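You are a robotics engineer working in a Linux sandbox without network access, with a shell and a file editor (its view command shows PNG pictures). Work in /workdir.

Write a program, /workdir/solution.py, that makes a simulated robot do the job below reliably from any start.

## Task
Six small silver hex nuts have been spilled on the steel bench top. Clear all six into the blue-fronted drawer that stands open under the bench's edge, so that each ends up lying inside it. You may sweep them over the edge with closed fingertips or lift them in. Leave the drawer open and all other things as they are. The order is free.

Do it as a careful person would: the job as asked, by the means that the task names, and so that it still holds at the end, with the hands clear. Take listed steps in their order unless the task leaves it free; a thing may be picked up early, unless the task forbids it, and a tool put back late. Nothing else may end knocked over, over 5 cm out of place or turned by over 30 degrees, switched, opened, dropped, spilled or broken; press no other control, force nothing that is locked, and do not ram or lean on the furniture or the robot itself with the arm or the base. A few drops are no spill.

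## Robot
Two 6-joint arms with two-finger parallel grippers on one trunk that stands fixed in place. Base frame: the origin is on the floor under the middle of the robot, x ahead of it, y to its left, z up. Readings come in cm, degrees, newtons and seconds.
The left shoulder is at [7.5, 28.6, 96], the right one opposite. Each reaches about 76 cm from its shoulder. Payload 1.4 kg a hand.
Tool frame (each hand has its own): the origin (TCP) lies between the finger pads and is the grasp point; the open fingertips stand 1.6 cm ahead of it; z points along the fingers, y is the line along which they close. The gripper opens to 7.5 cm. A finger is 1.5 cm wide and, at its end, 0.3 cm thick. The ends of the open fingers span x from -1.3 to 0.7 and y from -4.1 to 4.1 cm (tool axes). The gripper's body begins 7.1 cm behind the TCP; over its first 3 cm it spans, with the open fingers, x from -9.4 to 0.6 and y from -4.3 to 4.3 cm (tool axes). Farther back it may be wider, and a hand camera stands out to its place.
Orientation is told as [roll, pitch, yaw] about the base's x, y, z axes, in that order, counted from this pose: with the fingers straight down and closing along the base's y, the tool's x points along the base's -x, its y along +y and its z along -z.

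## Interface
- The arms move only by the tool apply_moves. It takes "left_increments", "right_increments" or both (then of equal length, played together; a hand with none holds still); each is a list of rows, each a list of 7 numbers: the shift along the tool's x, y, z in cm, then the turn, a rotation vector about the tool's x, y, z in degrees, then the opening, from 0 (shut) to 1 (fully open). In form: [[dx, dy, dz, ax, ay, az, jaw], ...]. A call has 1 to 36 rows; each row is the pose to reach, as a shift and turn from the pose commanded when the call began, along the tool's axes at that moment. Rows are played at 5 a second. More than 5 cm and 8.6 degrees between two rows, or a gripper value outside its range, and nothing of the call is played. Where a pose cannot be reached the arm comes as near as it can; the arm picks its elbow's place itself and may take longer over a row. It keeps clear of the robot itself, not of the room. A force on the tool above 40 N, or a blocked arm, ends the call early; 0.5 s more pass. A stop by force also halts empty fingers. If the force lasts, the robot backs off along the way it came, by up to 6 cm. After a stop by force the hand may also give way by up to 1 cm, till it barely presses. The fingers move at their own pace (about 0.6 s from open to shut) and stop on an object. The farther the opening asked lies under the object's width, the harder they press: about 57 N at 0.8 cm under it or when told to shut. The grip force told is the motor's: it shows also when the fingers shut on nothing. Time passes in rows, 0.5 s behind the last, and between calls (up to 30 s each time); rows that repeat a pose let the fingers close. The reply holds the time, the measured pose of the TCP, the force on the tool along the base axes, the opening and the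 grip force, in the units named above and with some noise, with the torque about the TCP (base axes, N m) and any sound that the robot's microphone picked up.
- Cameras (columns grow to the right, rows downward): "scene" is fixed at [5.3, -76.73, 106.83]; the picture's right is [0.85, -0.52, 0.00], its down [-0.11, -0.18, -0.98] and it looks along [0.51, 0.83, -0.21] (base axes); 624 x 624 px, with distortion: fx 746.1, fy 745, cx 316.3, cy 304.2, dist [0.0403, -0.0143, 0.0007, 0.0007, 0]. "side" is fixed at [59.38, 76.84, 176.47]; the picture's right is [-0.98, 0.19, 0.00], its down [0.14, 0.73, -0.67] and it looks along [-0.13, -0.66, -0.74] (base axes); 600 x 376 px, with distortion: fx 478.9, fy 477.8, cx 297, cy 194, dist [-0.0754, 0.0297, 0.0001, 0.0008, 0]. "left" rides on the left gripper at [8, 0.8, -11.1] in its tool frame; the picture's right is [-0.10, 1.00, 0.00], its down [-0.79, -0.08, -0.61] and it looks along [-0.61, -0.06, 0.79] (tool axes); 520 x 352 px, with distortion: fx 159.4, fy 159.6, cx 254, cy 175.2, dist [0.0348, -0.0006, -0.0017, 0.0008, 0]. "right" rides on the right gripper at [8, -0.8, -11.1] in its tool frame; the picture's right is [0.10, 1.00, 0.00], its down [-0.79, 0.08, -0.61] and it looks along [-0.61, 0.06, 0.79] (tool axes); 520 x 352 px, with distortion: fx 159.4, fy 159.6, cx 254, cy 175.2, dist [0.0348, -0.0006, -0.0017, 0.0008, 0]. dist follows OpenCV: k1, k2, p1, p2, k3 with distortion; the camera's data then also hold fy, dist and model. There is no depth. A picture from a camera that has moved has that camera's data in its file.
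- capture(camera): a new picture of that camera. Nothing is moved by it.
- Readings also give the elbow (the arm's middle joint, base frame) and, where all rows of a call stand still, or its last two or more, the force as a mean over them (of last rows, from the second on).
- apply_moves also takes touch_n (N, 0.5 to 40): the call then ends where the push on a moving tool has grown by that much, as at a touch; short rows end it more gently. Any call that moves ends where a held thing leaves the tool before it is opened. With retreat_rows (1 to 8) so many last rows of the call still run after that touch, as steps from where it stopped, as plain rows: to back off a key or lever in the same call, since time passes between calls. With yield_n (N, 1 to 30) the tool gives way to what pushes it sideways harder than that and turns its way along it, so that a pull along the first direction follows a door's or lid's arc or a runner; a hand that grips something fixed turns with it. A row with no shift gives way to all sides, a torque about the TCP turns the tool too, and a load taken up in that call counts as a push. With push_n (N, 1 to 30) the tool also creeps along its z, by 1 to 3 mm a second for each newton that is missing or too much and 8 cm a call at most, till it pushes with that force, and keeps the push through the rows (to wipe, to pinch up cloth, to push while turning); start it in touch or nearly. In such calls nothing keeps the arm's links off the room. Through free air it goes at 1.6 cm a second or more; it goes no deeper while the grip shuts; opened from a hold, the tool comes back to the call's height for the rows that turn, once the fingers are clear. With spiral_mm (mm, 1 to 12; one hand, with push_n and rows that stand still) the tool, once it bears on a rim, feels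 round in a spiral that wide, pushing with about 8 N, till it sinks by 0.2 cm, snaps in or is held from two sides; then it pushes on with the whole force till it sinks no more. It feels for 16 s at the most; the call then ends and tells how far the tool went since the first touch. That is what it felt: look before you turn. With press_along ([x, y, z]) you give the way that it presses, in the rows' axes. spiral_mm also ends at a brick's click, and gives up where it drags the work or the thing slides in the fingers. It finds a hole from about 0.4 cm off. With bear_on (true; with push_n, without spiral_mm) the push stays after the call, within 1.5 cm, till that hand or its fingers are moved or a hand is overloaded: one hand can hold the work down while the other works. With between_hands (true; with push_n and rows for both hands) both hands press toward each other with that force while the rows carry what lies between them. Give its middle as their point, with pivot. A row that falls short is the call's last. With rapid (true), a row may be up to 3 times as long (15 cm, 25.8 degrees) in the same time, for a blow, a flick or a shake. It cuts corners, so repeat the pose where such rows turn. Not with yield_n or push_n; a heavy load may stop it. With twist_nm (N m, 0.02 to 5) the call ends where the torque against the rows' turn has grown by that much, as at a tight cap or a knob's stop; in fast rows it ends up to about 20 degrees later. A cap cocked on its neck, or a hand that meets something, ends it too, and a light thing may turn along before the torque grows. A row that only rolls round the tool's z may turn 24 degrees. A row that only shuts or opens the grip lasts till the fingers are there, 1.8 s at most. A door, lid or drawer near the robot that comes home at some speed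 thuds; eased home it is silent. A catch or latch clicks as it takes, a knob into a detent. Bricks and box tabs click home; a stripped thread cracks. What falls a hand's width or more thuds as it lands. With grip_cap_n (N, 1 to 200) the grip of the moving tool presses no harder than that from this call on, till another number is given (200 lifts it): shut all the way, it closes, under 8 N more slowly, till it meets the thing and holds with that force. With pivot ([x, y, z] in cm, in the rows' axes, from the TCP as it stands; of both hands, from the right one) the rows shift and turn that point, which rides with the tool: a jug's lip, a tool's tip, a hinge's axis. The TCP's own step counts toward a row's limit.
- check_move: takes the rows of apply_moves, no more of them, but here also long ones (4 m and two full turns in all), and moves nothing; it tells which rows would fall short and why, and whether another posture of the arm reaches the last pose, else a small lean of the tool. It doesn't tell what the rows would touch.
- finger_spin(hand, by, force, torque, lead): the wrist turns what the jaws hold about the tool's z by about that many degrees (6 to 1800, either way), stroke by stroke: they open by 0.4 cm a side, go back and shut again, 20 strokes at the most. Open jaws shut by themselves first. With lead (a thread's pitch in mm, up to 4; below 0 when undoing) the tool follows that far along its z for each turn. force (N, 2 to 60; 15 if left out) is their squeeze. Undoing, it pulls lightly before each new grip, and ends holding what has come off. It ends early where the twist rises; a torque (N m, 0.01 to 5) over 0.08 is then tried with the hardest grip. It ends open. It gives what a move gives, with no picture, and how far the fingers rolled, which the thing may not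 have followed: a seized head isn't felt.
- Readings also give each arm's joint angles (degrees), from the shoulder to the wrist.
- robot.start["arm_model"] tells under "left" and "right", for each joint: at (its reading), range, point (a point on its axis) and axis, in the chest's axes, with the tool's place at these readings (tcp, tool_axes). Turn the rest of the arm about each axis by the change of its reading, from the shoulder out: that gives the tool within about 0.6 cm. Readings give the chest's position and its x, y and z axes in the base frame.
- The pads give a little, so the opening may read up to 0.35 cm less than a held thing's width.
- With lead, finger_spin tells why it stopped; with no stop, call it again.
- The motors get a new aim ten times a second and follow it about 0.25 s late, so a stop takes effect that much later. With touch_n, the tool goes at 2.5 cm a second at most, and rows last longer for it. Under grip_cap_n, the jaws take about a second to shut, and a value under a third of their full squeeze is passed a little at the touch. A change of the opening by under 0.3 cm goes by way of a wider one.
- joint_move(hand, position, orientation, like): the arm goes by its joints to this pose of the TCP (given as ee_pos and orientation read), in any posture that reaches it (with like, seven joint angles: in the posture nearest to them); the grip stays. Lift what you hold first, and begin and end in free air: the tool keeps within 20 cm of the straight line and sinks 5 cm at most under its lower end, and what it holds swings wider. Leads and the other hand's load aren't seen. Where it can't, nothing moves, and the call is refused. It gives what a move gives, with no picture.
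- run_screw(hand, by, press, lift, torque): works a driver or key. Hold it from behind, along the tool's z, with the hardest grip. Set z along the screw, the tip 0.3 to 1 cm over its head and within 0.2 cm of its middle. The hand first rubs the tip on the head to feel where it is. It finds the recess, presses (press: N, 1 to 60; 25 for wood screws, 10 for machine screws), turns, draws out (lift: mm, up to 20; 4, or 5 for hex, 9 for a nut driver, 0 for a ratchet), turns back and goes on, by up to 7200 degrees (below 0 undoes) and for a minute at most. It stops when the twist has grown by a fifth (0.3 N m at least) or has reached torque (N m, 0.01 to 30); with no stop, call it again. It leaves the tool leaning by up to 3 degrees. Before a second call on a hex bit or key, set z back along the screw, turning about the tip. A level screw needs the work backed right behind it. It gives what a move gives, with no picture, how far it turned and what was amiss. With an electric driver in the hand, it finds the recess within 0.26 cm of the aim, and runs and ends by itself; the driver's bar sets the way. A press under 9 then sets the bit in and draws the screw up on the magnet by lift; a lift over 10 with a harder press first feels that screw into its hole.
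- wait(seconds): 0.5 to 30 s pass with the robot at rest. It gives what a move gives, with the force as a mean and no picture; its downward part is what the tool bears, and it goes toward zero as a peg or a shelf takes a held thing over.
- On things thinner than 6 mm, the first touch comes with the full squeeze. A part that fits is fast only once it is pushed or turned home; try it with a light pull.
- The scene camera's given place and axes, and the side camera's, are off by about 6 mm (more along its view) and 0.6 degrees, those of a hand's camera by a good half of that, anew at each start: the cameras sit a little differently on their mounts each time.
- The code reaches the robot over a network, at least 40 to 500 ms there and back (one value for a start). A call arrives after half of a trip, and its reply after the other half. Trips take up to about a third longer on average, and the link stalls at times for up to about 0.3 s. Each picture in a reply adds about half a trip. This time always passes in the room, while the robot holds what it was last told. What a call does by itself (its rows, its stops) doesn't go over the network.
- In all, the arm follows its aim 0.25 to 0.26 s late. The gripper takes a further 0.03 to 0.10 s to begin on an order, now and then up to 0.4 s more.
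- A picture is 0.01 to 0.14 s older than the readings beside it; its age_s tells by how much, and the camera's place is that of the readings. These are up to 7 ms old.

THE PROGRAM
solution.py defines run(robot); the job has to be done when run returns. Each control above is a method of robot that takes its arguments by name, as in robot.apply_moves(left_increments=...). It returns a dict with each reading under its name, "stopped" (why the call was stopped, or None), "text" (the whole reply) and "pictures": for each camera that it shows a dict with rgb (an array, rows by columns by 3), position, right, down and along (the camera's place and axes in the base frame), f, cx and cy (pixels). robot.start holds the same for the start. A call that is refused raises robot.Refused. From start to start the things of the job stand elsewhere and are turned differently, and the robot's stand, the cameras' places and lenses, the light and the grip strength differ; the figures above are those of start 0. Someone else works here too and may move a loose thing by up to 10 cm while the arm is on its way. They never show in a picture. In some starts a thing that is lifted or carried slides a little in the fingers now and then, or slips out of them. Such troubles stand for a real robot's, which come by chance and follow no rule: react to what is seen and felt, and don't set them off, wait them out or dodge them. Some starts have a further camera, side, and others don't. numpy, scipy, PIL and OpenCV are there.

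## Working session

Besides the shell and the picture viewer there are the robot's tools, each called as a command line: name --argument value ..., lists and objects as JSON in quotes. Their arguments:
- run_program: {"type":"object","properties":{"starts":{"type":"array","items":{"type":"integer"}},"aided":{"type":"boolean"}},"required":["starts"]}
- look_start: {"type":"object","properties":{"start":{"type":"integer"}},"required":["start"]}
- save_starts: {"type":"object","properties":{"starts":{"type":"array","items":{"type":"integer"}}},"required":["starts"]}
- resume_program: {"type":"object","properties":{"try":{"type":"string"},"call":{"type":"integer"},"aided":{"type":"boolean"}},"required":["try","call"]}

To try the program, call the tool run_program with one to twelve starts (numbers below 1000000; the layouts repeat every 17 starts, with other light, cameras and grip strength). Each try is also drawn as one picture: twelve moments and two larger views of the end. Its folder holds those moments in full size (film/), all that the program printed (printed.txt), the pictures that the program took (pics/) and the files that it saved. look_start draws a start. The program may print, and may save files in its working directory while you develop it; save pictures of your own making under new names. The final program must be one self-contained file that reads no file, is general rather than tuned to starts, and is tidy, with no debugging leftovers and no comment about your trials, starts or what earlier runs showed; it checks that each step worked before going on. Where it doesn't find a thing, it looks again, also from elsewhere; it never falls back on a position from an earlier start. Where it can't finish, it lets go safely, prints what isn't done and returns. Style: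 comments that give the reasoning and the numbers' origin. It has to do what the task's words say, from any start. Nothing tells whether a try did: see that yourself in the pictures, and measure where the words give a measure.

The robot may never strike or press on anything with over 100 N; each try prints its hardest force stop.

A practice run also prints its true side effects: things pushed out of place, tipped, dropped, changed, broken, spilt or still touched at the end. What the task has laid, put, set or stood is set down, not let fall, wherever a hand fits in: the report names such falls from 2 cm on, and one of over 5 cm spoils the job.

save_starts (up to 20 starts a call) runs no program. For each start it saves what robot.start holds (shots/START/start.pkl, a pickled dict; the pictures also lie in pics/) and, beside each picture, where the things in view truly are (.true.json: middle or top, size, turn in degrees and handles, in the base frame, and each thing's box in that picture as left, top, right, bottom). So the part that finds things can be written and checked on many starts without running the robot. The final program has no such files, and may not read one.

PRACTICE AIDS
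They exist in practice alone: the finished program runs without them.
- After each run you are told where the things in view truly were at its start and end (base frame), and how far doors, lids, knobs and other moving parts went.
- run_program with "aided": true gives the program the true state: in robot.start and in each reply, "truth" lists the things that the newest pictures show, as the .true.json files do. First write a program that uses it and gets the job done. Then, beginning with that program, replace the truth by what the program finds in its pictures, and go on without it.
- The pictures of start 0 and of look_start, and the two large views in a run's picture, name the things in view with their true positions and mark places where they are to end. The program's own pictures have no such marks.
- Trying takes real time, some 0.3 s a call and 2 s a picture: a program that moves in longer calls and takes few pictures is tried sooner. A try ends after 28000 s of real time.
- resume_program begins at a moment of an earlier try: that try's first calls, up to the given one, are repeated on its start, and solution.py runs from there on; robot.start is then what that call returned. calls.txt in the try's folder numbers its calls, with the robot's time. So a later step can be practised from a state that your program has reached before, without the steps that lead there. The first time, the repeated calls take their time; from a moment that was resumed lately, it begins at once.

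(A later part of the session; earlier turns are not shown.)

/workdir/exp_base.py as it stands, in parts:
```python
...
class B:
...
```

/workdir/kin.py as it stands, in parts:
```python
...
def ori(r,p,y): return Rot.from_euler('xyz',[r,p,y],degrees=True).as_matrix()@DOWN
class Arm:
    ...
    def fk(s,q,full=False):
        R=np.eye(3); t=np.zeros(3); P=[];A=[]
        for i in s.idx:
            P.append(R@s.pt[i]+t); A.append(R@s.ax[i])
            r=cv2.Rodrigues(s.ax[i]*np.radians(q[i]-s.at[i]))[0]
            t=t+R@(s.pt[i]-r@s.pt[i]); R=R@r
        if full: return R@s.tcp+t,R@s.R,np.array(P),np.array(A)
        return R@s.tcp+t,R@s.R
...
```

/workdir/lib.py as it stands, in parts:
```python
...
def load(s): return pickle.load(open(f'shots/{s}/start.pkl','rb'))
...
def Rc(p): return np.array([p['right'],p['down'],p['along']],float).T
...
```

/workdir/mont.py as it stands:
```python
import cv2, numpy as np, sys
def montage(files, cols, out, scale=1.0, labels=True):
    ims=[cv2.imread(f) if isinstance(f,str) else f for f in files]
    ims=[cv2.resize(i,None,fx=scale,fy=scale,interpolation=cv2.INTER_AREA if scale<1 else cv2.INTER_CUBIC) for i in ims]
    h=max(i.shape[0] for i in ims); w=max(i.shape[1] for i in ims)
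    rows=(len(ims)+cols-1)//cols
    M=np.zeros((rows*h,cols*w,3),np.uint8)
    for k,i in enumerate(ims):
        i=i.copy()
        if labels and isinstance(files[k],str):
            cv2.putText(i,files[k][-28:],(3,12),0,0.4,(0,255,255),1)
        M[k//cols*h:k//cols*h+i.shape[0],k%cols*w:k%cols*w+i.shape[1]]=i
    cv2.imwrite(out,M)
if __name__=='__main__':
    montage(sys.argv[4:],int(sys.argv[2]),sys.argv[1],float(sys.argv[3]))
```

View /workdir/v/a.png

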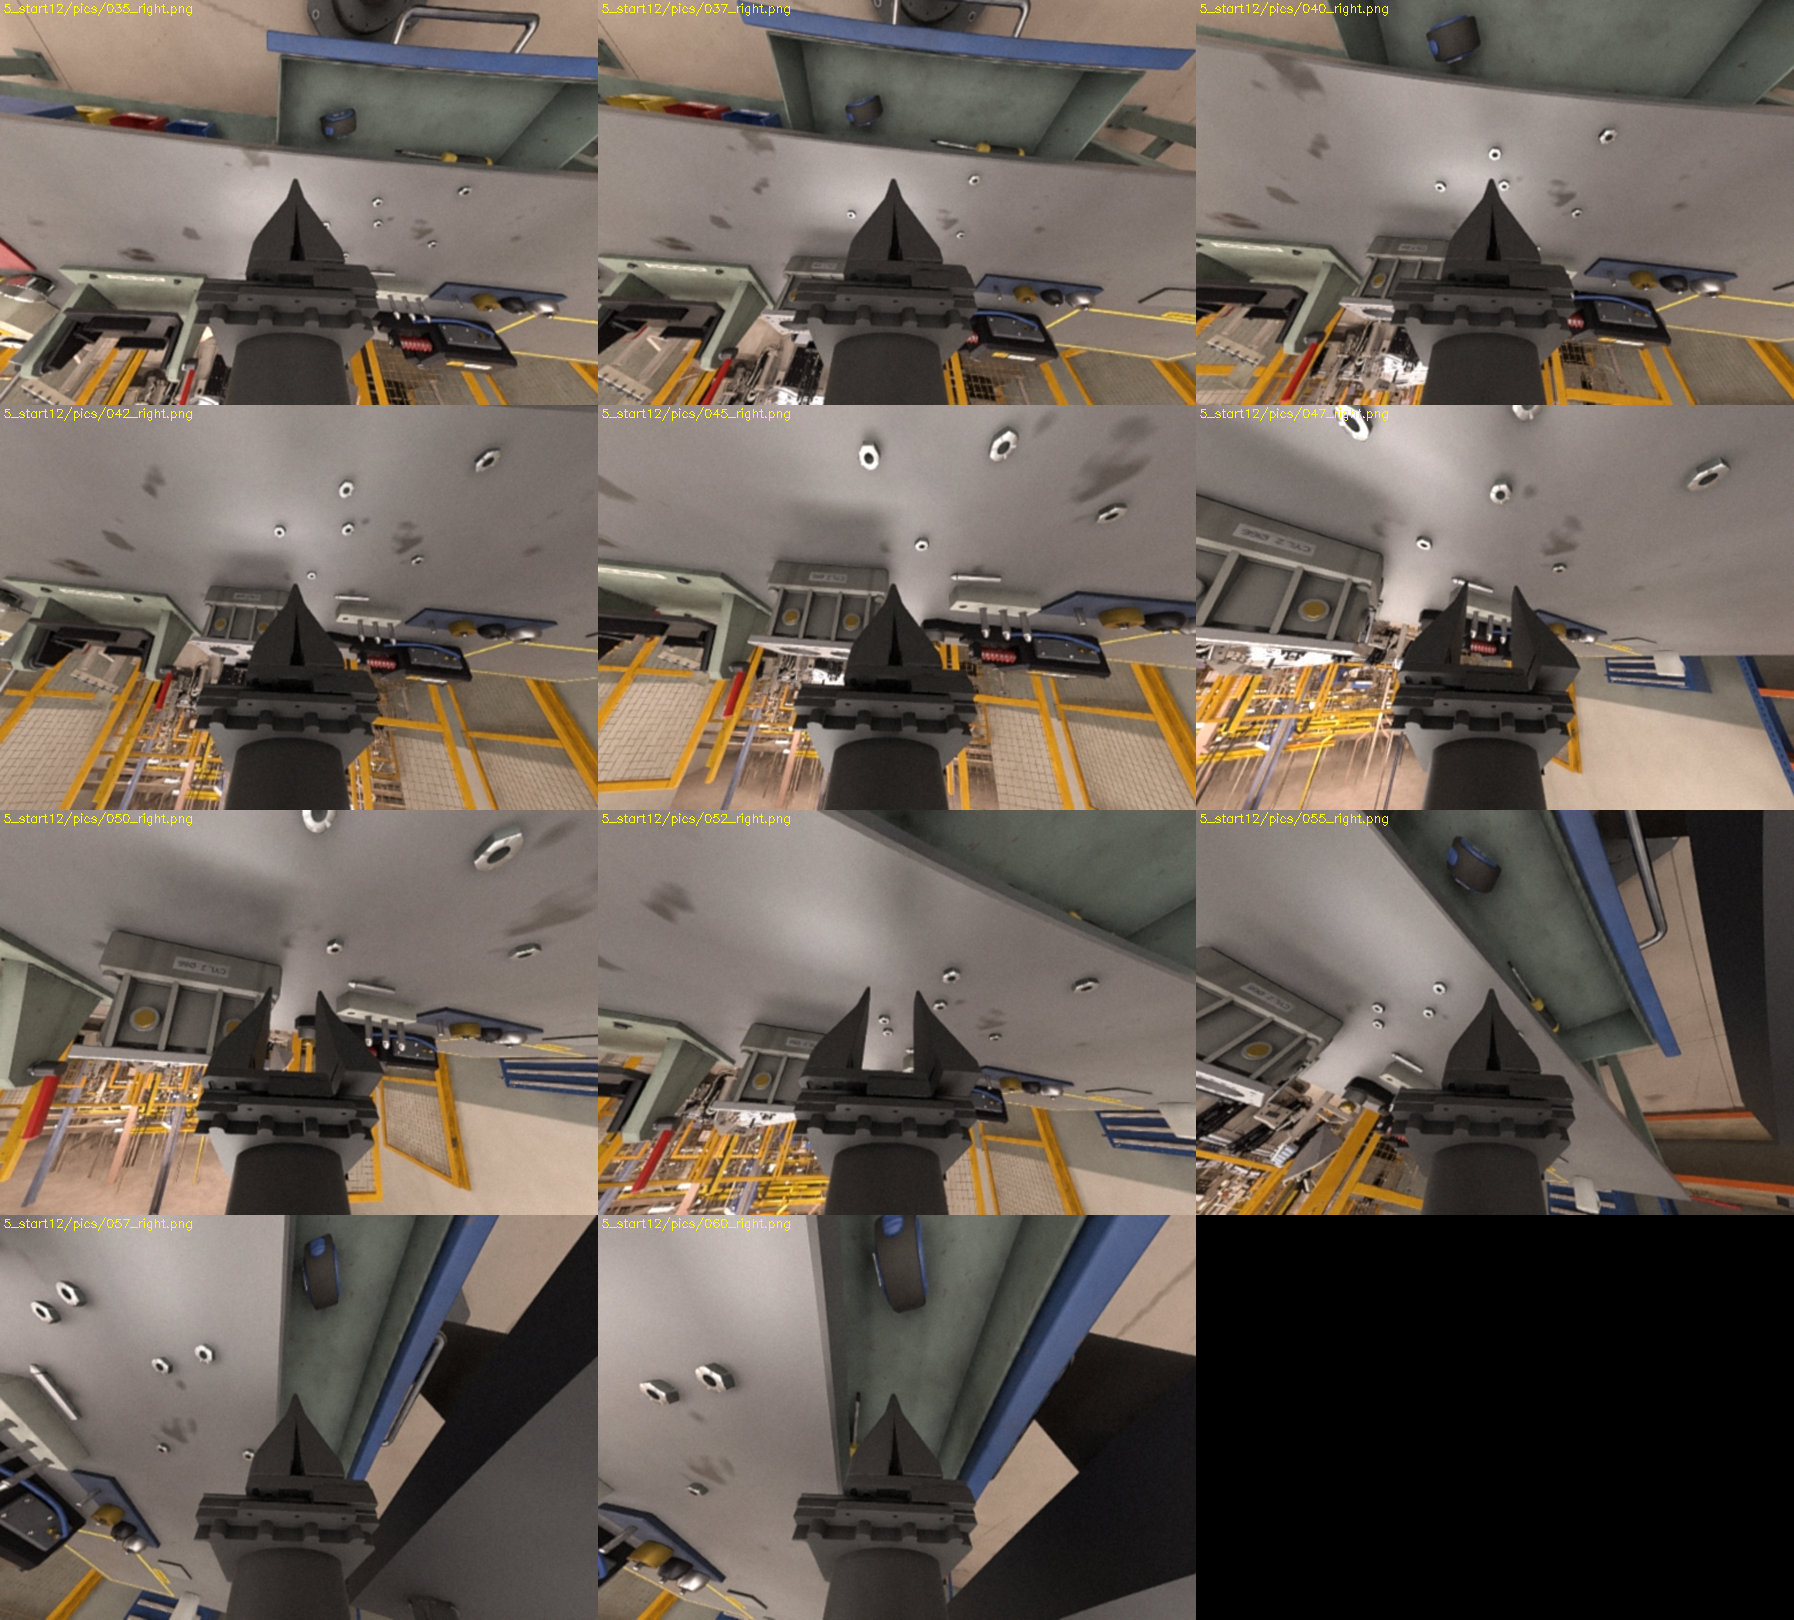

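View /workdir/v/b.png

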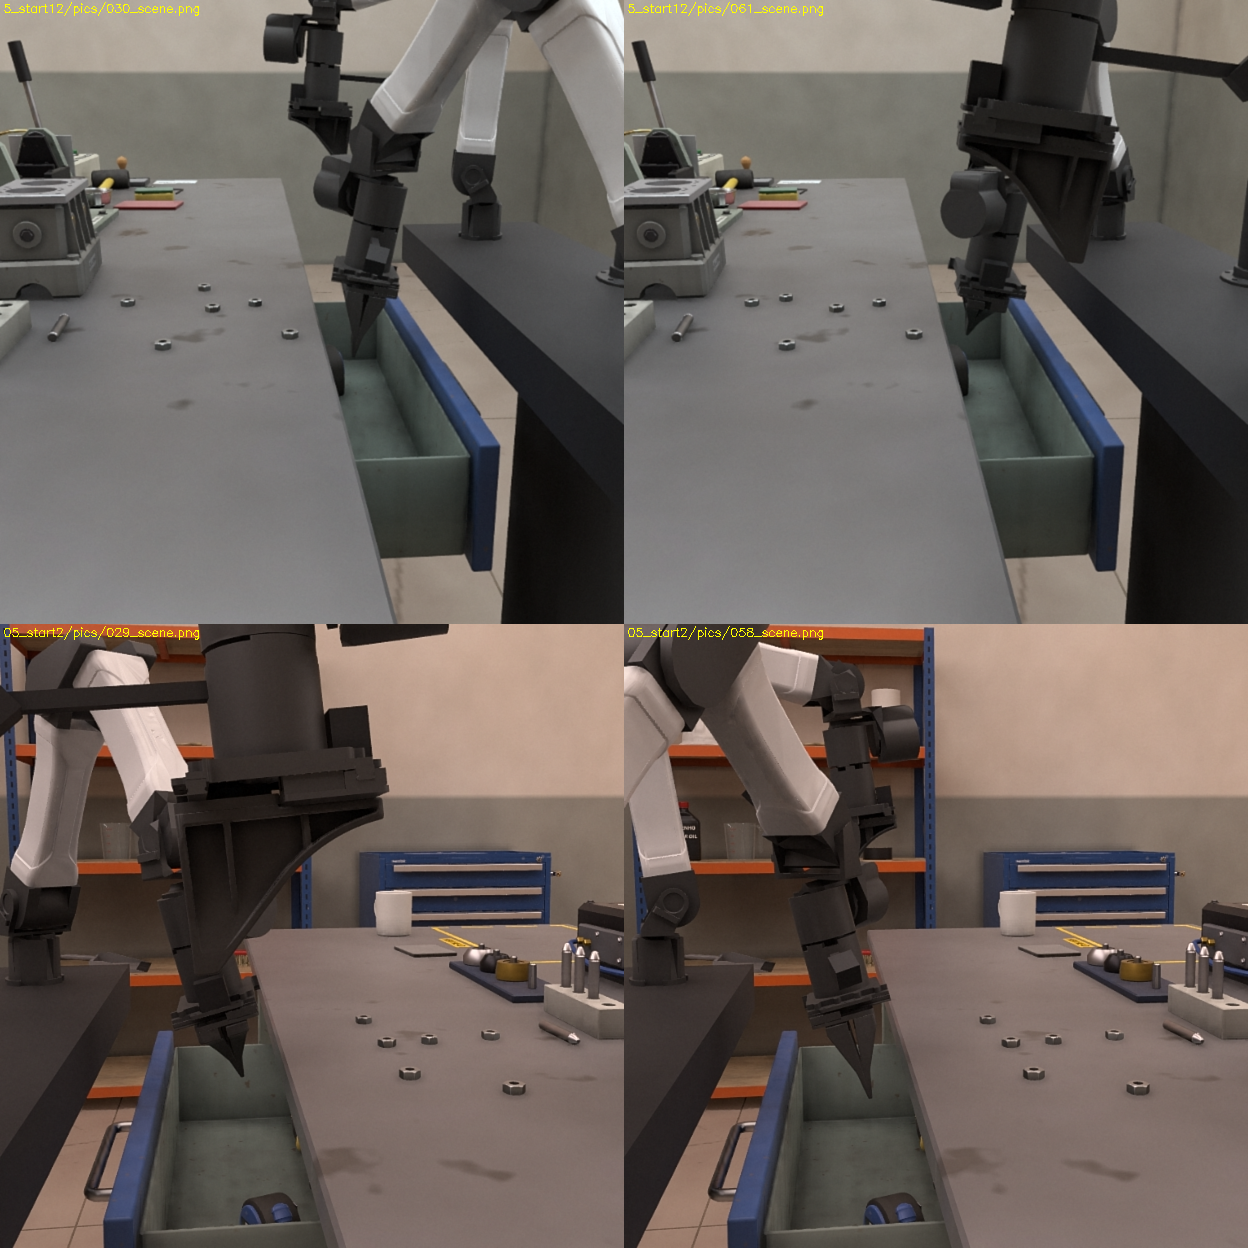

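```bash
cd /workdir && cat > det.py <<'E'
from lib import *
class Cam:
    def __init__(s,p,R=None,t=None):
        s.p=p; s.R=Rc(p) if R is None else R; s.t=np.array(p['position'],float) if t is None else t; s.rgb=p['rgb']
    def project(s,X):
        Y=(X-s.t)@s.R; z=np.maximum(Y[...,2],1e-3)
        x=np.clip(Y[...,0]/z,-3,3); y=np.clip(Y[...,1]/z,-3,3)
        k1,k2,p1,p2,k3=s.p['dist']; r=x*x+y*y; g=1+r*(k1+r*(k2+r*k3))
        return np.stack([s.p['f']*(x*g+2*p1*x*y+p2*(r+2*x*x))+s.p['cx'],s.p['fy']*(y*g+p1*(r+2*y*y)+2*p2*x*y)+s.p['cy']],-1)
    def sample(s,img,X):
        u=s.project(X).astype(np.float32)
        return cv2.remap(img,u[...,0],u[...,1],cv2.INTER_CUBIC,borderMode=cv2.BORDER_REPLICATE),(u[...,0]>0)&(u[...,1]>0)&(u[...,0]<img.shape[1]-1)&(u[...,1]<img.shape[0]-1)
def cands(cam,z=82.8,res=.1,thr=.1):
    xs=np.arange(cam.t[0]-25,cam.t[0]+38,res); ys=np.arange(cam.t[1]-35,cam.t[1]+35,res)
    X=np.stack(np.broadcast_arrays(xs[:,None],ys[None],z),-1)
    g=cam.rgb.astype(np.float32).mean(2)
    top,ok=cam.sample(g,X)
    hole=cv2.GaussianBlur(top,(0,0),1.3); sm=cv2.GaussianBlur(top,(0,0),.8)
    ring=np.array([np.roll(sm,(int(round(6.3*np.cos(a))),int(round(6.3*np.sin(a)))),(0,1)) for a in np.arange(12)*np.pi/6])
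    ring.sort(0)
    sc=(ring[:4].mean(0)-hole)/(ring[:4].mean(0)+20)*ok
    pk=(sc==cv2.dilate(sc,np.ones((13,13))))&(sc>thr)
    out=[]
    for i,j in zip(*np.nonzero(pk)):
        out.append((X[i,j],sc[i,j]))
    return out
def crop(cam,P,half=2.5,res=.07):
    a=np.arange(-half,half,res)
    X=np.stack(np.broadcast_arrays(P[0]+a[:,None],P[1]+a[None],P[2]),-1)
    return cam.sample(cam.rgb,X)[0][:,:,::-1].copy()
def logs(run):
    for L,r in pickle.load(open(run+'/log.pkl','rb'))[1:]:
        for c,p in L['pictures'].items():
            if c in('left','right'): yield c,p,r,L.get('truth')
E
cat > d1.py <<'E'
from det import *
from mont import montage
pos=[];neg=[]
for run in sorted(glob.glob('runs/005_*')):
    for c,p,r,T in logs(run):
        N=np.array([t['centre'] for t in T if t['name']=='nut'])
        cam=Cam(p)
        for P,sc in cands(cam):
            im=crop(cam,P); cv2.putText(im,'%.2f'%sc,(0,9),0,.33,(0,255,255))
            if P[0]<34 or P[0]>75: continue
            (pos if np.linalg.norm(N[:,:2]-P[:2],axis=1).min()<3 else neg).append((sc,im))
pos.sort(key=lambda a:-a[0]); neg.sort(key=lambda a:-a[0])
print(len(pos),len(neg))
montage([a[1] for a in pos[::2]][:220]+[a[1] for a in neg[:110]],22,'v/a.png')
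E
time python3 d1.py
```

```text
735 1376
real	0m8.757s
user	0m6.685s
sys	0m1.560s
```

View /workdir/v/a.png

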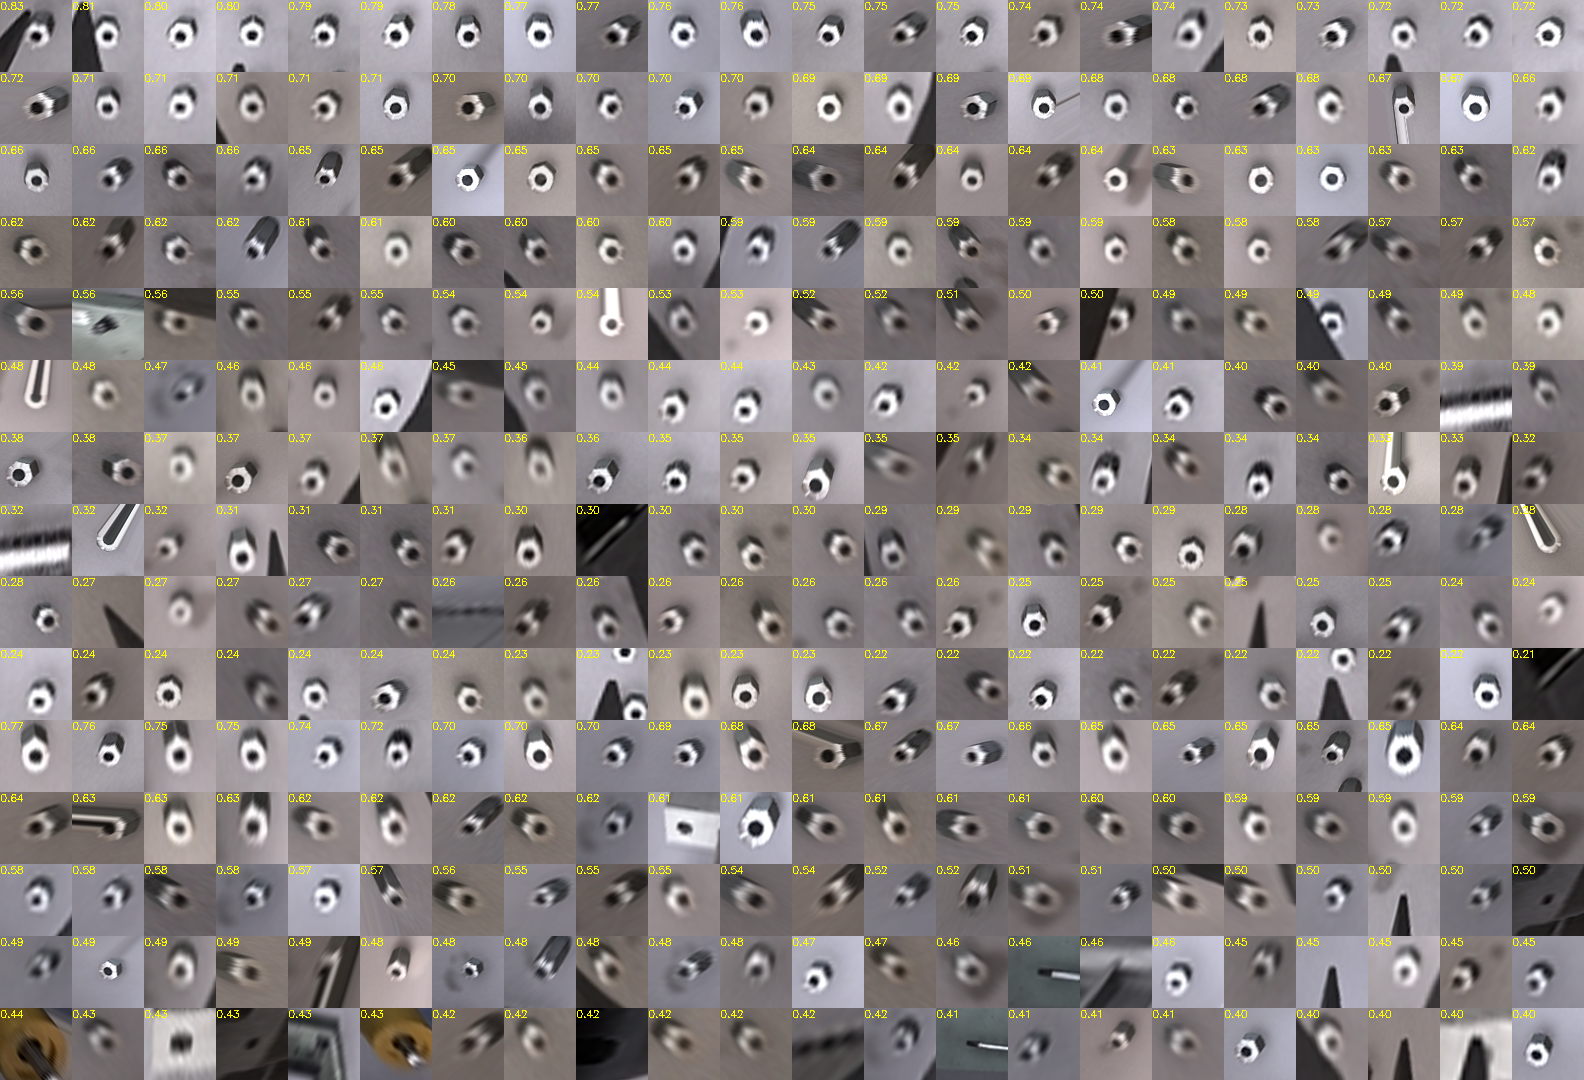

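```bash
cd /workdir && cat > d2.py <<'E'
from det import *
from kin import *
def nms(C,d=2.2):
    out=[]
    for P,s in sorted(C,key=lambda a:-a[1]):
        if all(np.linalg.norm(P-Q)>d for Q,_ in out): out.append((P,s))
    return out
rv=lambda w: Rot.from_rotvec(w,degrees=True).as_matrix()
def pose(model,x,v):
    tcp,Rt,P,A,cam=v['tcp'],v['Rt'],v['P'],v['A'],v['cam']
    w=np.zeros(3); d=np.zeros(3); k=0
    if 'T' in model: w=w+Rt@x[k:k+3]*3; d=d+Rt@x[k+3:k+6]*.5; k+=6
    if 't' in model: w=w+Rt@x[k:k+3]*.3; d=d+Rt@x[k+3:k+6]*.3; k+=6
    if 'B' in model: w=w+x[k:k+3]*3; d=d+x[k+3:k+6]*.5; k+=6
    if 'b' in model: d=d+x[k:k+3]*.5; k+=3
    dq=np.zeros(6)
    if 'J' in model: dq=dq+x[k:k+6]*2; k+=6
    if 'G' in model:
        dq[1:4]+=x[k:k+3]*np.cross(A,tcp-P)[1:4,2]/40; k+=3
    if 'S' in model: dq=dq+x[k:k+6]*v['dq']/40; k+=6
    w=w+dq@A; d=d+np.radians(dq)@np.cross(A,tcp-P)
    dR=rv(w)
    return Cam(cam.p,dR@cam.R,tcp+d+dR@(cam.t-tcp)),w,d
NP=dict(T=6,t=6,B=6,b=3,J=6,G=3,S=6)
def fit(model,V,x0=None):
    n=sum(NP[m] for m in model)
    def f(x): return np.concatenate([(pose(model,x,v)[0].project(v['X'])-v['U']).ravel() for v in V if len(v['X'])]+[x])
    r=least_squares(f,np.zeros(n),loss='soft_l1',f_scale=1.5)
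    e=np.linalg.norm(r.fun[:-n].reshape(-1,2),axis=1)
    return r.x,e
def match(V,model,x,gate):
    for v in V:
        u=pose(model,x,v)[0].project(v['N']); X=[];U=[]
        if len(v['D']):
            D=np.linalg.norm(u[:,None]-v['D'][None],axis=2)
            for i in range(len(u)):
                j=D[i].argmin()
                if D[i,j]<gate and D[:,j].argmin()==i: X.append(v['N'][i]);U.append(v['D'][j])
        v['X']=np.array(X);v['U']=np.array(U)
def prep(run,h):
    st=pickle.load(open(run+'/log.pkl','rb'))[0][0]
    arm=Arm(st['arm_model'][h]); V=[]
    for c,p,r,T in logs(run):
        if c!=h: continue
        cam=Cam(p); C=[a for a in nms(cands(cam,thr=.35)) if 30<a[0][0]<75]
        q=np.array(r[h+'_joint angles']); _,_,P,A=arm.fk(q,True)
        V.append(dict(cam=cam,tcp=np.array(r[h+'_ee_pos']),Rt=ori(*r[h+'_orientation']),P=P,A=A,q=q,dq=(q-[25,35,0,80,50,95,10])[arm.idx],N=np.array([t['centre'] for t in T if t['name']=='nut'])+[0,0,.4],D=np.array([cam.project(a[0]) for a in C])))
    x=np.zeros(12)
    for g in(25,15,10,8): match(V,'Jt',x,g); x,e=fit('Jt',V)
    return V
if __name__=='__main__':
  for run in sorted(glob.glob('runs/005_*')):
    for h in('left','right'):
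        V=prep(run,h)
        print(run,h,sum(len(v['X']) for v in V))
        for m in('T','B','TB','Jt','JtG','JtGS'):
            x,e=fit(m,V); print('  ',m,'med %.2f p90 %.2f'%(np.median(e),np.percentile(e,90)),x.round(1) if m in('JtG',) else '')
E
time python3 d2.py
```

```text
runs/005_start0 left 40
   T med 2.88 p90 5.33 
   B med 3.03 p90 12.84 
   TB med 1.17 p90 3.12 
   Jt med 1.07 p90 2.19 
   JtG med 1.09 p90 2.15 [-1.1 -3.8 -0.2 -2.2  0.8  1.9  0.1 -1.3  0.9 -1.2 -0.9  0.7 -1.3  0.2 -0.3]
   JtGS med 0.87 p90 1.32 
runs/005_start0 right 43
   T med 3.13 p90 9.15 
   B med 4.34 p90 9.97 
   TB med 1.62 p90 3.85 
   Jt med 1.94 p90 4.23 
   JtG med 2.02 p90 4.12 [-6.3  1.9  0.1  1.6 -0.2  0.1 -0.4  0.8 -0.8  1.6  0.6  1.7  0.9 -0.6 -0.2]
   JtGS med 1.19 p90 2.74 
runs/005_start10 left 27
   T med 2.31 p90 7.61 
   B med 1.55 p90 2.96 
   TB med 0.80 p90 1.83 
   Jt med 0.97 p90 1.67 
   JtG med 1.02 p90 1.63 [-1.2  0.4 -0.1  0.4  0.9 -1.8  0.4 -1.   0.8 -1.4  0.5  0.4 -0.5 -0.4 -0.2]
   JtGS med 0.62 p90 1.39 
runs/005_start10 right 32
   T med 2.61 p90 4.04 
   B med 3.62 p90 7.09 
   TB med 1.15 p90 2.34 
   Jt med 1.40 p90 2.13 
   JtG med 1.26 p90 2.10 [-3.6 -0.5 -0.2  1.6  0.2 -1.8  0.4  1.6 -1.   0.7  1.6 -3.2  1.2  0.5 -1. ]
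   JtGS med 0.85 p90 1.42 
runs/005_start12 left 51
   T med 1.42 p90 2.11 
   B med 2.35 p90 4.58 
   TB med 0.97 p90 2.07 
   Jt med 1.01 p90 1.96 
   JtG med 0.99 p90 1.72 [ 1.5 -0.8  0.2  1.1 -0.6 -0.9 -0.2  0.5 -0.2  0.2 -0.5 -1.9  0.1  0.6 -0.7]
   JtGS med 0.74 p90 1.24 
runs/005_start12 right 45
   T med 3.47 p90 7.16 
   B med 5.77 p90 12.79 
   TB med 1.26 p90 3.73 
   Jt med 1.61 p90 3.81 
   JtG med 1.49 p90 3.53 [-4.9  0.3  0.1  2.9 -1.2 -1.8  0.   1.6 -1.4  1.8  1.3  0.3  1.1  0.2 -0.6]
   JtGS med 1.02 p90 2.07 
runs/005_start2 left 49
   T med 1.83 p90 3.52 
   B med 3.06 p90 4.95 
   TB med 0.75 p90 2.18 
   Jt med 0.73 p90 1.44 
   JtG med 0.66 p90 1.51 [-1.4  0.4  0.   0.5  0.1 -1.4  0.6  0.2 -0.2 -0.2  1.4 -0.   0.2 -0.2 -0.9]
   JtGS med 0.57 p90 1.14 
runs/005_start2 right 53
   T med 2.24 p90 4.73 
   B med 3.39 p90 8.03 
   TB med 1.20 p90 2.65 
   Jt med 0.89 p90 2.10 
   JtG med 0.86 p90 2.03 [-2.3  0.9 -0.1  1.7  1.  -2.4  0.4  0.5 -0.6  0.9  1.7 -0.2  0.1  0.4 -0.3]
   JtGS med 0.73 p90 1.26 
real	0m18.392s
user	0m16.155s
sys	0m1.599s
```

```bash
cd /workdir && cat > d3.py <<'E'
from d2 import *
for run in ['runs/005_start0','runs/005_start12','runs/005_start2']:
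    for h in('left','right'):
        V=prep(run,h); x,e=fit('TB',V); match(V,'TB',x,10); x,e=fit('TB',V)
        print(run,h,(x*np.repeat([3,.5,3,.5],3)).round(1))
        for v in V:
            if len(v['X'])<4: continue
            _,w0,d0=pose('TB',x,v)
            def f(y):
                dR=rv(y[:3]); c=Cam(v['cam'].p,dR@v['cam'].R,v['tcp']+y[3:]+dR@(v['cam'].t-v['tcp']))
                return np.r_[(c.project(v['X'])-v['U']).ravel()/.5,(y[:3]-w0)/2,(y[3:]-d0)/.5]
            r=least_squares(f,np.r_[w0,d0])
            print('  ',len(v['X']),v['tcp'].round(0),v['q'][[0,1,3,4,5,6]].round(0),'w',r.x[:3].round(1),'d',r.x[3:].round(1),np.abs(r.fun[:-6]).max().round(1)/2)
E
time python3 d3.py
```

```text
runs/005_start0 left [ 0.3 -0.4 -0.2 -1.2 -0.2  0.4 -3.1 -1.3  0.7 -0.4 -0.2 -0.1]
   4 [31. 22. 99.] [15.  5. 98. 74. 90. 15.] w [-2.3 -2.9  1.1] d [ 1.  -0.4 -0.4] 0.15
   5 [31.  6. 99.] [40. 22. 76. 80. 92. 39.] w [-2.8 -1.8  0.9] d [ 0.7 -0.7 -0.4] 0.25
   6 [44.  6. 95.] [31. 43. 51. 77. 95. 31.] w [-2.8 -2.1  0.8] d [ 0.6 -0.7 -0.2] 0.4
   6 [ 48.   6. 100.] [ 32.  41.  45.  74. 103.  30.] w [-2.6 -2.3  0.9] d [ 0.6 -0.6  0.2] 0.4
   4 [56. 12. 92.] [20. 33. 82. 27. 93.  4.] w [-2.4 -2.7 -0. ] d [ 0.6 -0.7  0.7] 0.35
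   4 [46. 12. 90.] [25. 25. 93. 38. 94.  9.] w [-2.5 -2.6  0.4] d [ 0.8 -0.7  0.3] 0.4
   5 [35. -1. 88.] [ 54.  39.  75.  60.  99. -36.] w [-3.2 -1.4  1.1] d [-0.5 -1.5 -0.7] 0.15
runs/005_start0 right [-1.2  0.5  4.4  0.8  0.2 -1.2 -2.5  2.9  0.1  0.8 -0.9 -1.1]
   6 [44. -6. 95.] [31. 44. 50. 77. 95. 31.] w [-0.9  3.5 -3.5] d [-0.2 -1.1 -0.1] 0.2
   6 [ 48. -16. 100.] [20. 26. 67. 63. 98. 18.] w [ 0.8  3.9 -2.8] d [-0.4 -0.7 -0.4] 0.25
   4 [ 58. -16.  95.] [16. 44. 53. 52. 99. 14.] w [ 1.2  3.7 -2.9] d [-0.4 -0.6 -0.8] 0.15
   5 [50. -2. 93.] [33. 31. 82. 30. 92.  2.] w [ 0.4  4.4 -2.1] d [-0.2 -1.7 -1.1] 0.35
   5 [ 57. -12.  92.] [20. 35. 79. 26. 93.  4.] w [ 1.5  4.2 -2. ] d [-0.3 -1.  -1. ] 0.4
   5 [ 47. -12.  89.] [24. 28. 91. 37. 94.  8.] w [ 0.5  4.1 -3.2] d [-0.3 -1.2 -0.5] 0.3
   4 [37. -9. 87.] [ 44.  25. 100.  47.  98. -47.] w [-2.   3.8 -4.1] d [ 0.  -1.8  0.1] 0.3
runs/005_start12 left [ 0.8 -0.1  4.6  0.3 -0.  -0.4 -0.4  1.   0.7  0.3  0.1 -0.5]
   4 [31. 22. 99.] [15.  5. 97. 74. 91. 15.] w [-0.9  0.6 -3.6] d [ 0.  -0.2  0.1] 0.2
   4 [31.  6. 99.] [40. 22. 76. 79. 92. 39.] w [-0.2  0.7 -3.5] d [-0.   0.1 -0.1] 0.15
   6 [39.  6. 95.] [35. 31. 71. 70. 96. 34.] w [ 0.5  0.8 -3.8] d [-0.2 -0.1 -0.1] 0.4
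   6 [ 43.  11. 101.] [ 29.  20.  75.  63. 102.  27.] w [ 1.3  1.  -3.9] d [-0.2 -0.1 -0.1] 0.5
   4 [53. 11. 95.] [ 24.  36.  67.  48. 102.  21.] w [ 1.8  1.  -4. ] d [-0.1 -0.2 -0.3] 0.05
   5 [50.  2. 93.] [33. 31. 81. 30. 92.  3.] w [ 2.1 -0.4 -3.4] d [-0.   0.2 -0.4] 0.2
   5 [42. 12. 89.] [ 27.  18. 104.  33.  95.  11.] w [ 1.3  0.5 -3.6] d [-0.1  0.1 -0.2] 0.15
   6 [32.  3. 88.] [ 54.  25.  98.  49. 100. -36.] w [ 0.5  1.3 -3.7] d [ 0.1  0.4 -0.3] 0.5
   5 [30.  3. 80.] [ 56.  32. 108.  33. 100. -35.] w [ 1.2  1.4 -3.4] d [-0.1  0.6 -0.1] 0.3
runs/005_start12 right [ 0.7  0.5  2.8  1.  -0.3 -1.5 -3.4  2.   1.8  1.  -0.3 -1. ]
   5 [39. -6. 95.] [35. 32. 70. 70. 95. 34.] w [-3.6  2.2 -0.6] d [-0.2 -0.8  0.3] 0.15
   6 [ 43. -11. 100.] [ 30.  21.  75.  63. 102.  27.] w [-2.8  2.8 -0.5] d [-0.4 -0.7 -0.1] 0.35
   4 [ 53. -11.  95.] [ 24.  36.  67.  47. 102.  21.] w [-2.   3.1 -0.5] d [-0.5 -0.6 -0.5] 0.35
   5 [49. -2. 93.] [33. 31. 82. 31. 92.  3.] w [-3.1  2.9 -1.3] d [-0.2 -1.3 -0.7] 0.35
   4 [ 42. -12.  89.] [ 27.  18. 104.  33.  95.  11.] w [-2.7  2.9 -1.2] d [-0.3 -1.  -0.2] 0.15
   4 [32. -4. 92.] [49. 24. 88. 59. 99.  4.] w [-3.7  1.4 -0.8] d [ 0.4 -1.3  0.4] 0.15
   6 [32. -3. 88.] [ 54.  26.  98.  50.  99. -36.] w [-3.9  0.8 -0.7] d [ 0.7 -1.5  0.4] 0.65
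runs/005_start2 left [-2.   0.1 -0.6  0.2 -0.  -0.9  1.6 -1.  -1.   0.4 -0.4 -0.2]
   5 [31. 22. 99.] [15.  5. 98. 74. 90. 15.] w [ 3.5 -1.1 -0.4] d [-0.  -0.   0.5] 0.35
   5 [39.  6. 95.] [35. 31. 71. 70. 95. 34.] w [ 2.8 -1.8 -0.6] d [ 0.  -0.3  0.3] 0.45
   6 [ 43.  16. 100.] [23. 15. 83. 60. 99. 21.] w [ 3.  -1.4  0.3] d [-0.2 -0.2  0.4] 0.3
   4 [50.  3. 94.] [33. 30. 82. 30. 92.  2.] w [ 2.6 -2.5  1.6] d [-0.2 -0.1  0.2] 0.1
   6 [42. 12. 90.] [ 27.  18. 104.  33.  95.  11.] w [ 2.9 -1.6  0.7] d [-0.1  0.   0.4] 0.2
   4 [32.  9. 91.] [ 43.  17. 100.  55.  98.  -2.] w [ 2.8 -2.5 -0. ] d [ 0.1 -0.3  0.6] 0.25
   6 [32.  9. 88.] [ 49.  17. 110.  45.  99. -41.] w [ 1.8 -3.  -0.3] d [ 0.2 -0.1  0.7] 0.15
   4 [30.  8. 80.] [ 51.  25. 120.  27.  99. -40.] w [ 1.6 -3.  -0.4] d [ 0.2 -0.1  0.7] 0.2
runs/005_start2 right [ 1.2  0.   0.8  0.8  0.2 -1.3 -2.8 -0.2  1.6  0.5  0.  -0.4]
   5 [ 31. -22.  99.] [15.  5. 98. 74. 91. 15.] w [-3.   0.5  1.1] d [-0.4  0.   0.7] 0.2
   4 [31. -6. 99.] [40. 22. 76. 79. 92. 40.] w [-3.6 -0.4  0.9] d [-0.2  0.   0.9] 0.25
   6 [39. -6. 95.] [35. 31. 71. 69. 95. 34.] w [-3.2 -0.3  1.2] d [-0.3  0.   0.5] 0.3
   6 [ 43.  -6. 100.] [ 35.  28.  66.  67. 104.  33.] w [-3.2 -0.3  0.4] d [-0.5 -0.1  0.2] 0.25
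   4 [53. -6. 95.] [ 30.  42.  56.  53. 105.  26.] w [-3.   0.   0.6] d [-0.7  0.2  0.2] 0.55
   6 [49. -2. 93.] [33. 31. 81. 31. 92.  3.] w [-3.2  0.1 -0.4] d [-0.6 -0.3 -0.1] 0.3
   4 [ 42. -12.  89.] [ 27.  19. 104.  34.  95.  11.] w [-3.   0.1  0.6] d [-0.4 -0.2  0.2] 0.15
   5 [32.  1. 92.] [53. 34. 74. 64. 99.  8.] w [-2.8 -1.   1.4] d [-0.2 -0.6  0.6] 0.2
   5 [32.  1. 88.] [ 58.  35.  84.  55. 100. -32.] w [-3.4 -1.2  1. ] d [ 0.  -0.6  0.8] 0.3
   5 [30.  2. 80.] [ 60.  40.  94.  40. 100. -31.] w [-3.1 -1.5  1.1] d [ 0.1 -0.8  0.8] 0.55
real	0m9.709s
user	0m8.578s
sys	0m1.013s
```

```bash
cd /workdir && cat > d4.py <<'E'
from d2 import *
from mont import montage
def chroma(rgb):
    L=np.log(cv2.GaussianBlur(rgb.astype(np.float32),(0,0),.7)+12)
    return L[...,2]-(L[...,0]+L[...,1])/2, L[...,1]-(L[...,0]+L[...,2])/2
def edge_points(cam,img,z,xr,yr,sign,thr):
    xs=np.arange(*xr,.05); ys=np.arange(*yr,.5)
    X=np.stack(np.broadcast_arrays(xs[:,None],ys[None],z),-1)
    S,ok=cam.sample(img,X)
    k=np.arange(-14,15); ker=(-sign*k*np.exp(-k*k/72.)); ker/=ker[ker>0].sum()
    st=cv2.filter2D(S,-1,ker[:,None].astype(np.float32))*cv2.erode(ok.astype(np.uint8),np.ones((15,1)))
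    i=st.argmax(0); j=np.arange(len(ys)); P=X[i,j][st[i,j]>thr]
    if len(P)<8: return None
    best=None
    for a in range(0,len(P),2):
        for b in range(a+6,len(P),3):
            m=(P[b,0]-P[a,0])/(P[b,1]-P[a,1])
            inl=np.abs(P[:,0]-P[a,0]-m*(P[:,1]-P[a,1]))<.15
            if best is None or inl.sum()>best.sum(): best=inl
    return P[best]
if __name__=='__main__':
  obs={'in':[],'out':[],'edge':[],'top':[]}; ims=[]; ends=[]
  for run in sorted(glob.glob('runs/005_*')):
    d=[t for t in pickle.load(open(run+'/log.pkl','rb'))[0][0]['truth'] if 'now' in t][0]['centre']; ox=d[0]-35.6; yc=d[1]
    for h in('left','right'):
        V=prep(run,h); x,e=fit('TB',V); match(V,'TB',x,10); x,e=fit('TB',V)
        for n,v in enumerate(V):
            if n not in(0,1,2,8,9,10): continue
            _,w0,d0=pose('TB',x,v)
            def mk(y):
                dR=rv(y[:3]); return Cam(v['cam'].p,dR@v['cam'].R,v['tcp']+y[3:]+dR@(v['cam'].t-v['tcp']))
            if len(v['X'])<3: continue
            r=least_squares(lambda y:np.r_[(mk(y).project(v['X'])-v['U']).ravel()/.5,(y[:3]-w0)/1,(y[3:]-d0)/.3],np.r_[w0,d0])
            cam=mk(r.x); B,G=chroma(cam.rgb); im=cam.rgb[:,:,::-1].copy()
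            inner=cam.t[0]<ox+23
            for key,P in(('in' if inner else 'out',edge_points(cam,B,78.5,(ox+19,ox+28),(yc-22,yc+22),1 if inner else -1,.15)),
                ('edge',edge_points(cam,G,79.5,(ox+31,ox+41),(yc-22,yc+22),1,.035)),
                ('top',edge_points(cam,np.log(cam.rgb.mean(2,dtype=np.float32)+10),82,(ox+35.2,ox+38),(yc-22,yc+22),-1,.035) if n==10 else None)):
                if P is None: continue
                for u in cam.project(P): cv2.circle(im,(int(u[0]+.5),int(u[1]+.5)),1,(0,0,255),-1)
                obs[key].append((cam.t[0]-ox,cam.t[2],np.polyval(np.polyfit(P[:,1],P[:,0],1),v['tcp'][1])-ox,P[0,2]))
            if n==1:
                m=(B>.25).astype(np.uint8); k,lab,stt,_=cv2.connectedComponentsWithStats(m); k=1+stt[1:,4].argmax()
                vv,uu=np.nonzero(lab==k); Q=onz(cam.p,np.c_[uu,vv],78.5,cam.R,cam.t); print('ends',Q[:,1].min()-yc,Q[:,1].max()-yc,np.median(B[lab==k]),np.median(B[140:160,150:350]),np.median(G[140:160,150:350]))
            if n in(1,10) and h=='left': ims.append(im)
  for k,o in obs.items():
    o=np.array(o); s=(o[:,2]-o[:,0])/(o[:,3]-o[:,1])
    r=least_squares(lambda p:o[:,0]+s*(p[1]-o[:,1])-p[0],[30,80],loss='soft_l1',f_scale=.1); print(k,len(o),r.x,np.median(np.abs(r.fun)),'at assumed z',np.median(o[:,2]))
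  montage(ims[:6],3,'v/a.png')
E
time python3 d4.py
```

```text
ends -27.638514655230132 27.764972144921234 0.4712448 0.075363636 -0.039358377
ends -27.105950988294673 27.3108782942729 0.3954878 -0.00506711 -0.0074198246
ends -27.414816619089684 25.11069909451762 0.35156345 -0.046866655 -0.024892092
ends -27.959703034892442 18.25697224286417 0.4263625 0.024842262 -0.035829782
ends -27.712992808826726 25.18502251012363 0.41218162 0.015754938 -0.03852582
in 9 [22.78 79.55] 0.04854382145449421 at assumed z 22.834990804278263
out 20 [20.82 78.5 ] 0.0821018889260241 at assumed z 20.830394383340114
edge 36 [35.17 79.  ] 0.07601703728773757 at assumed z 34.970440304617036
top 6 [32.28 86.85] 0.18722545244629174 at assumed z 35.51235104818585
real	0m12.804s
user	0m11.624s
sys	0m1.455s
```

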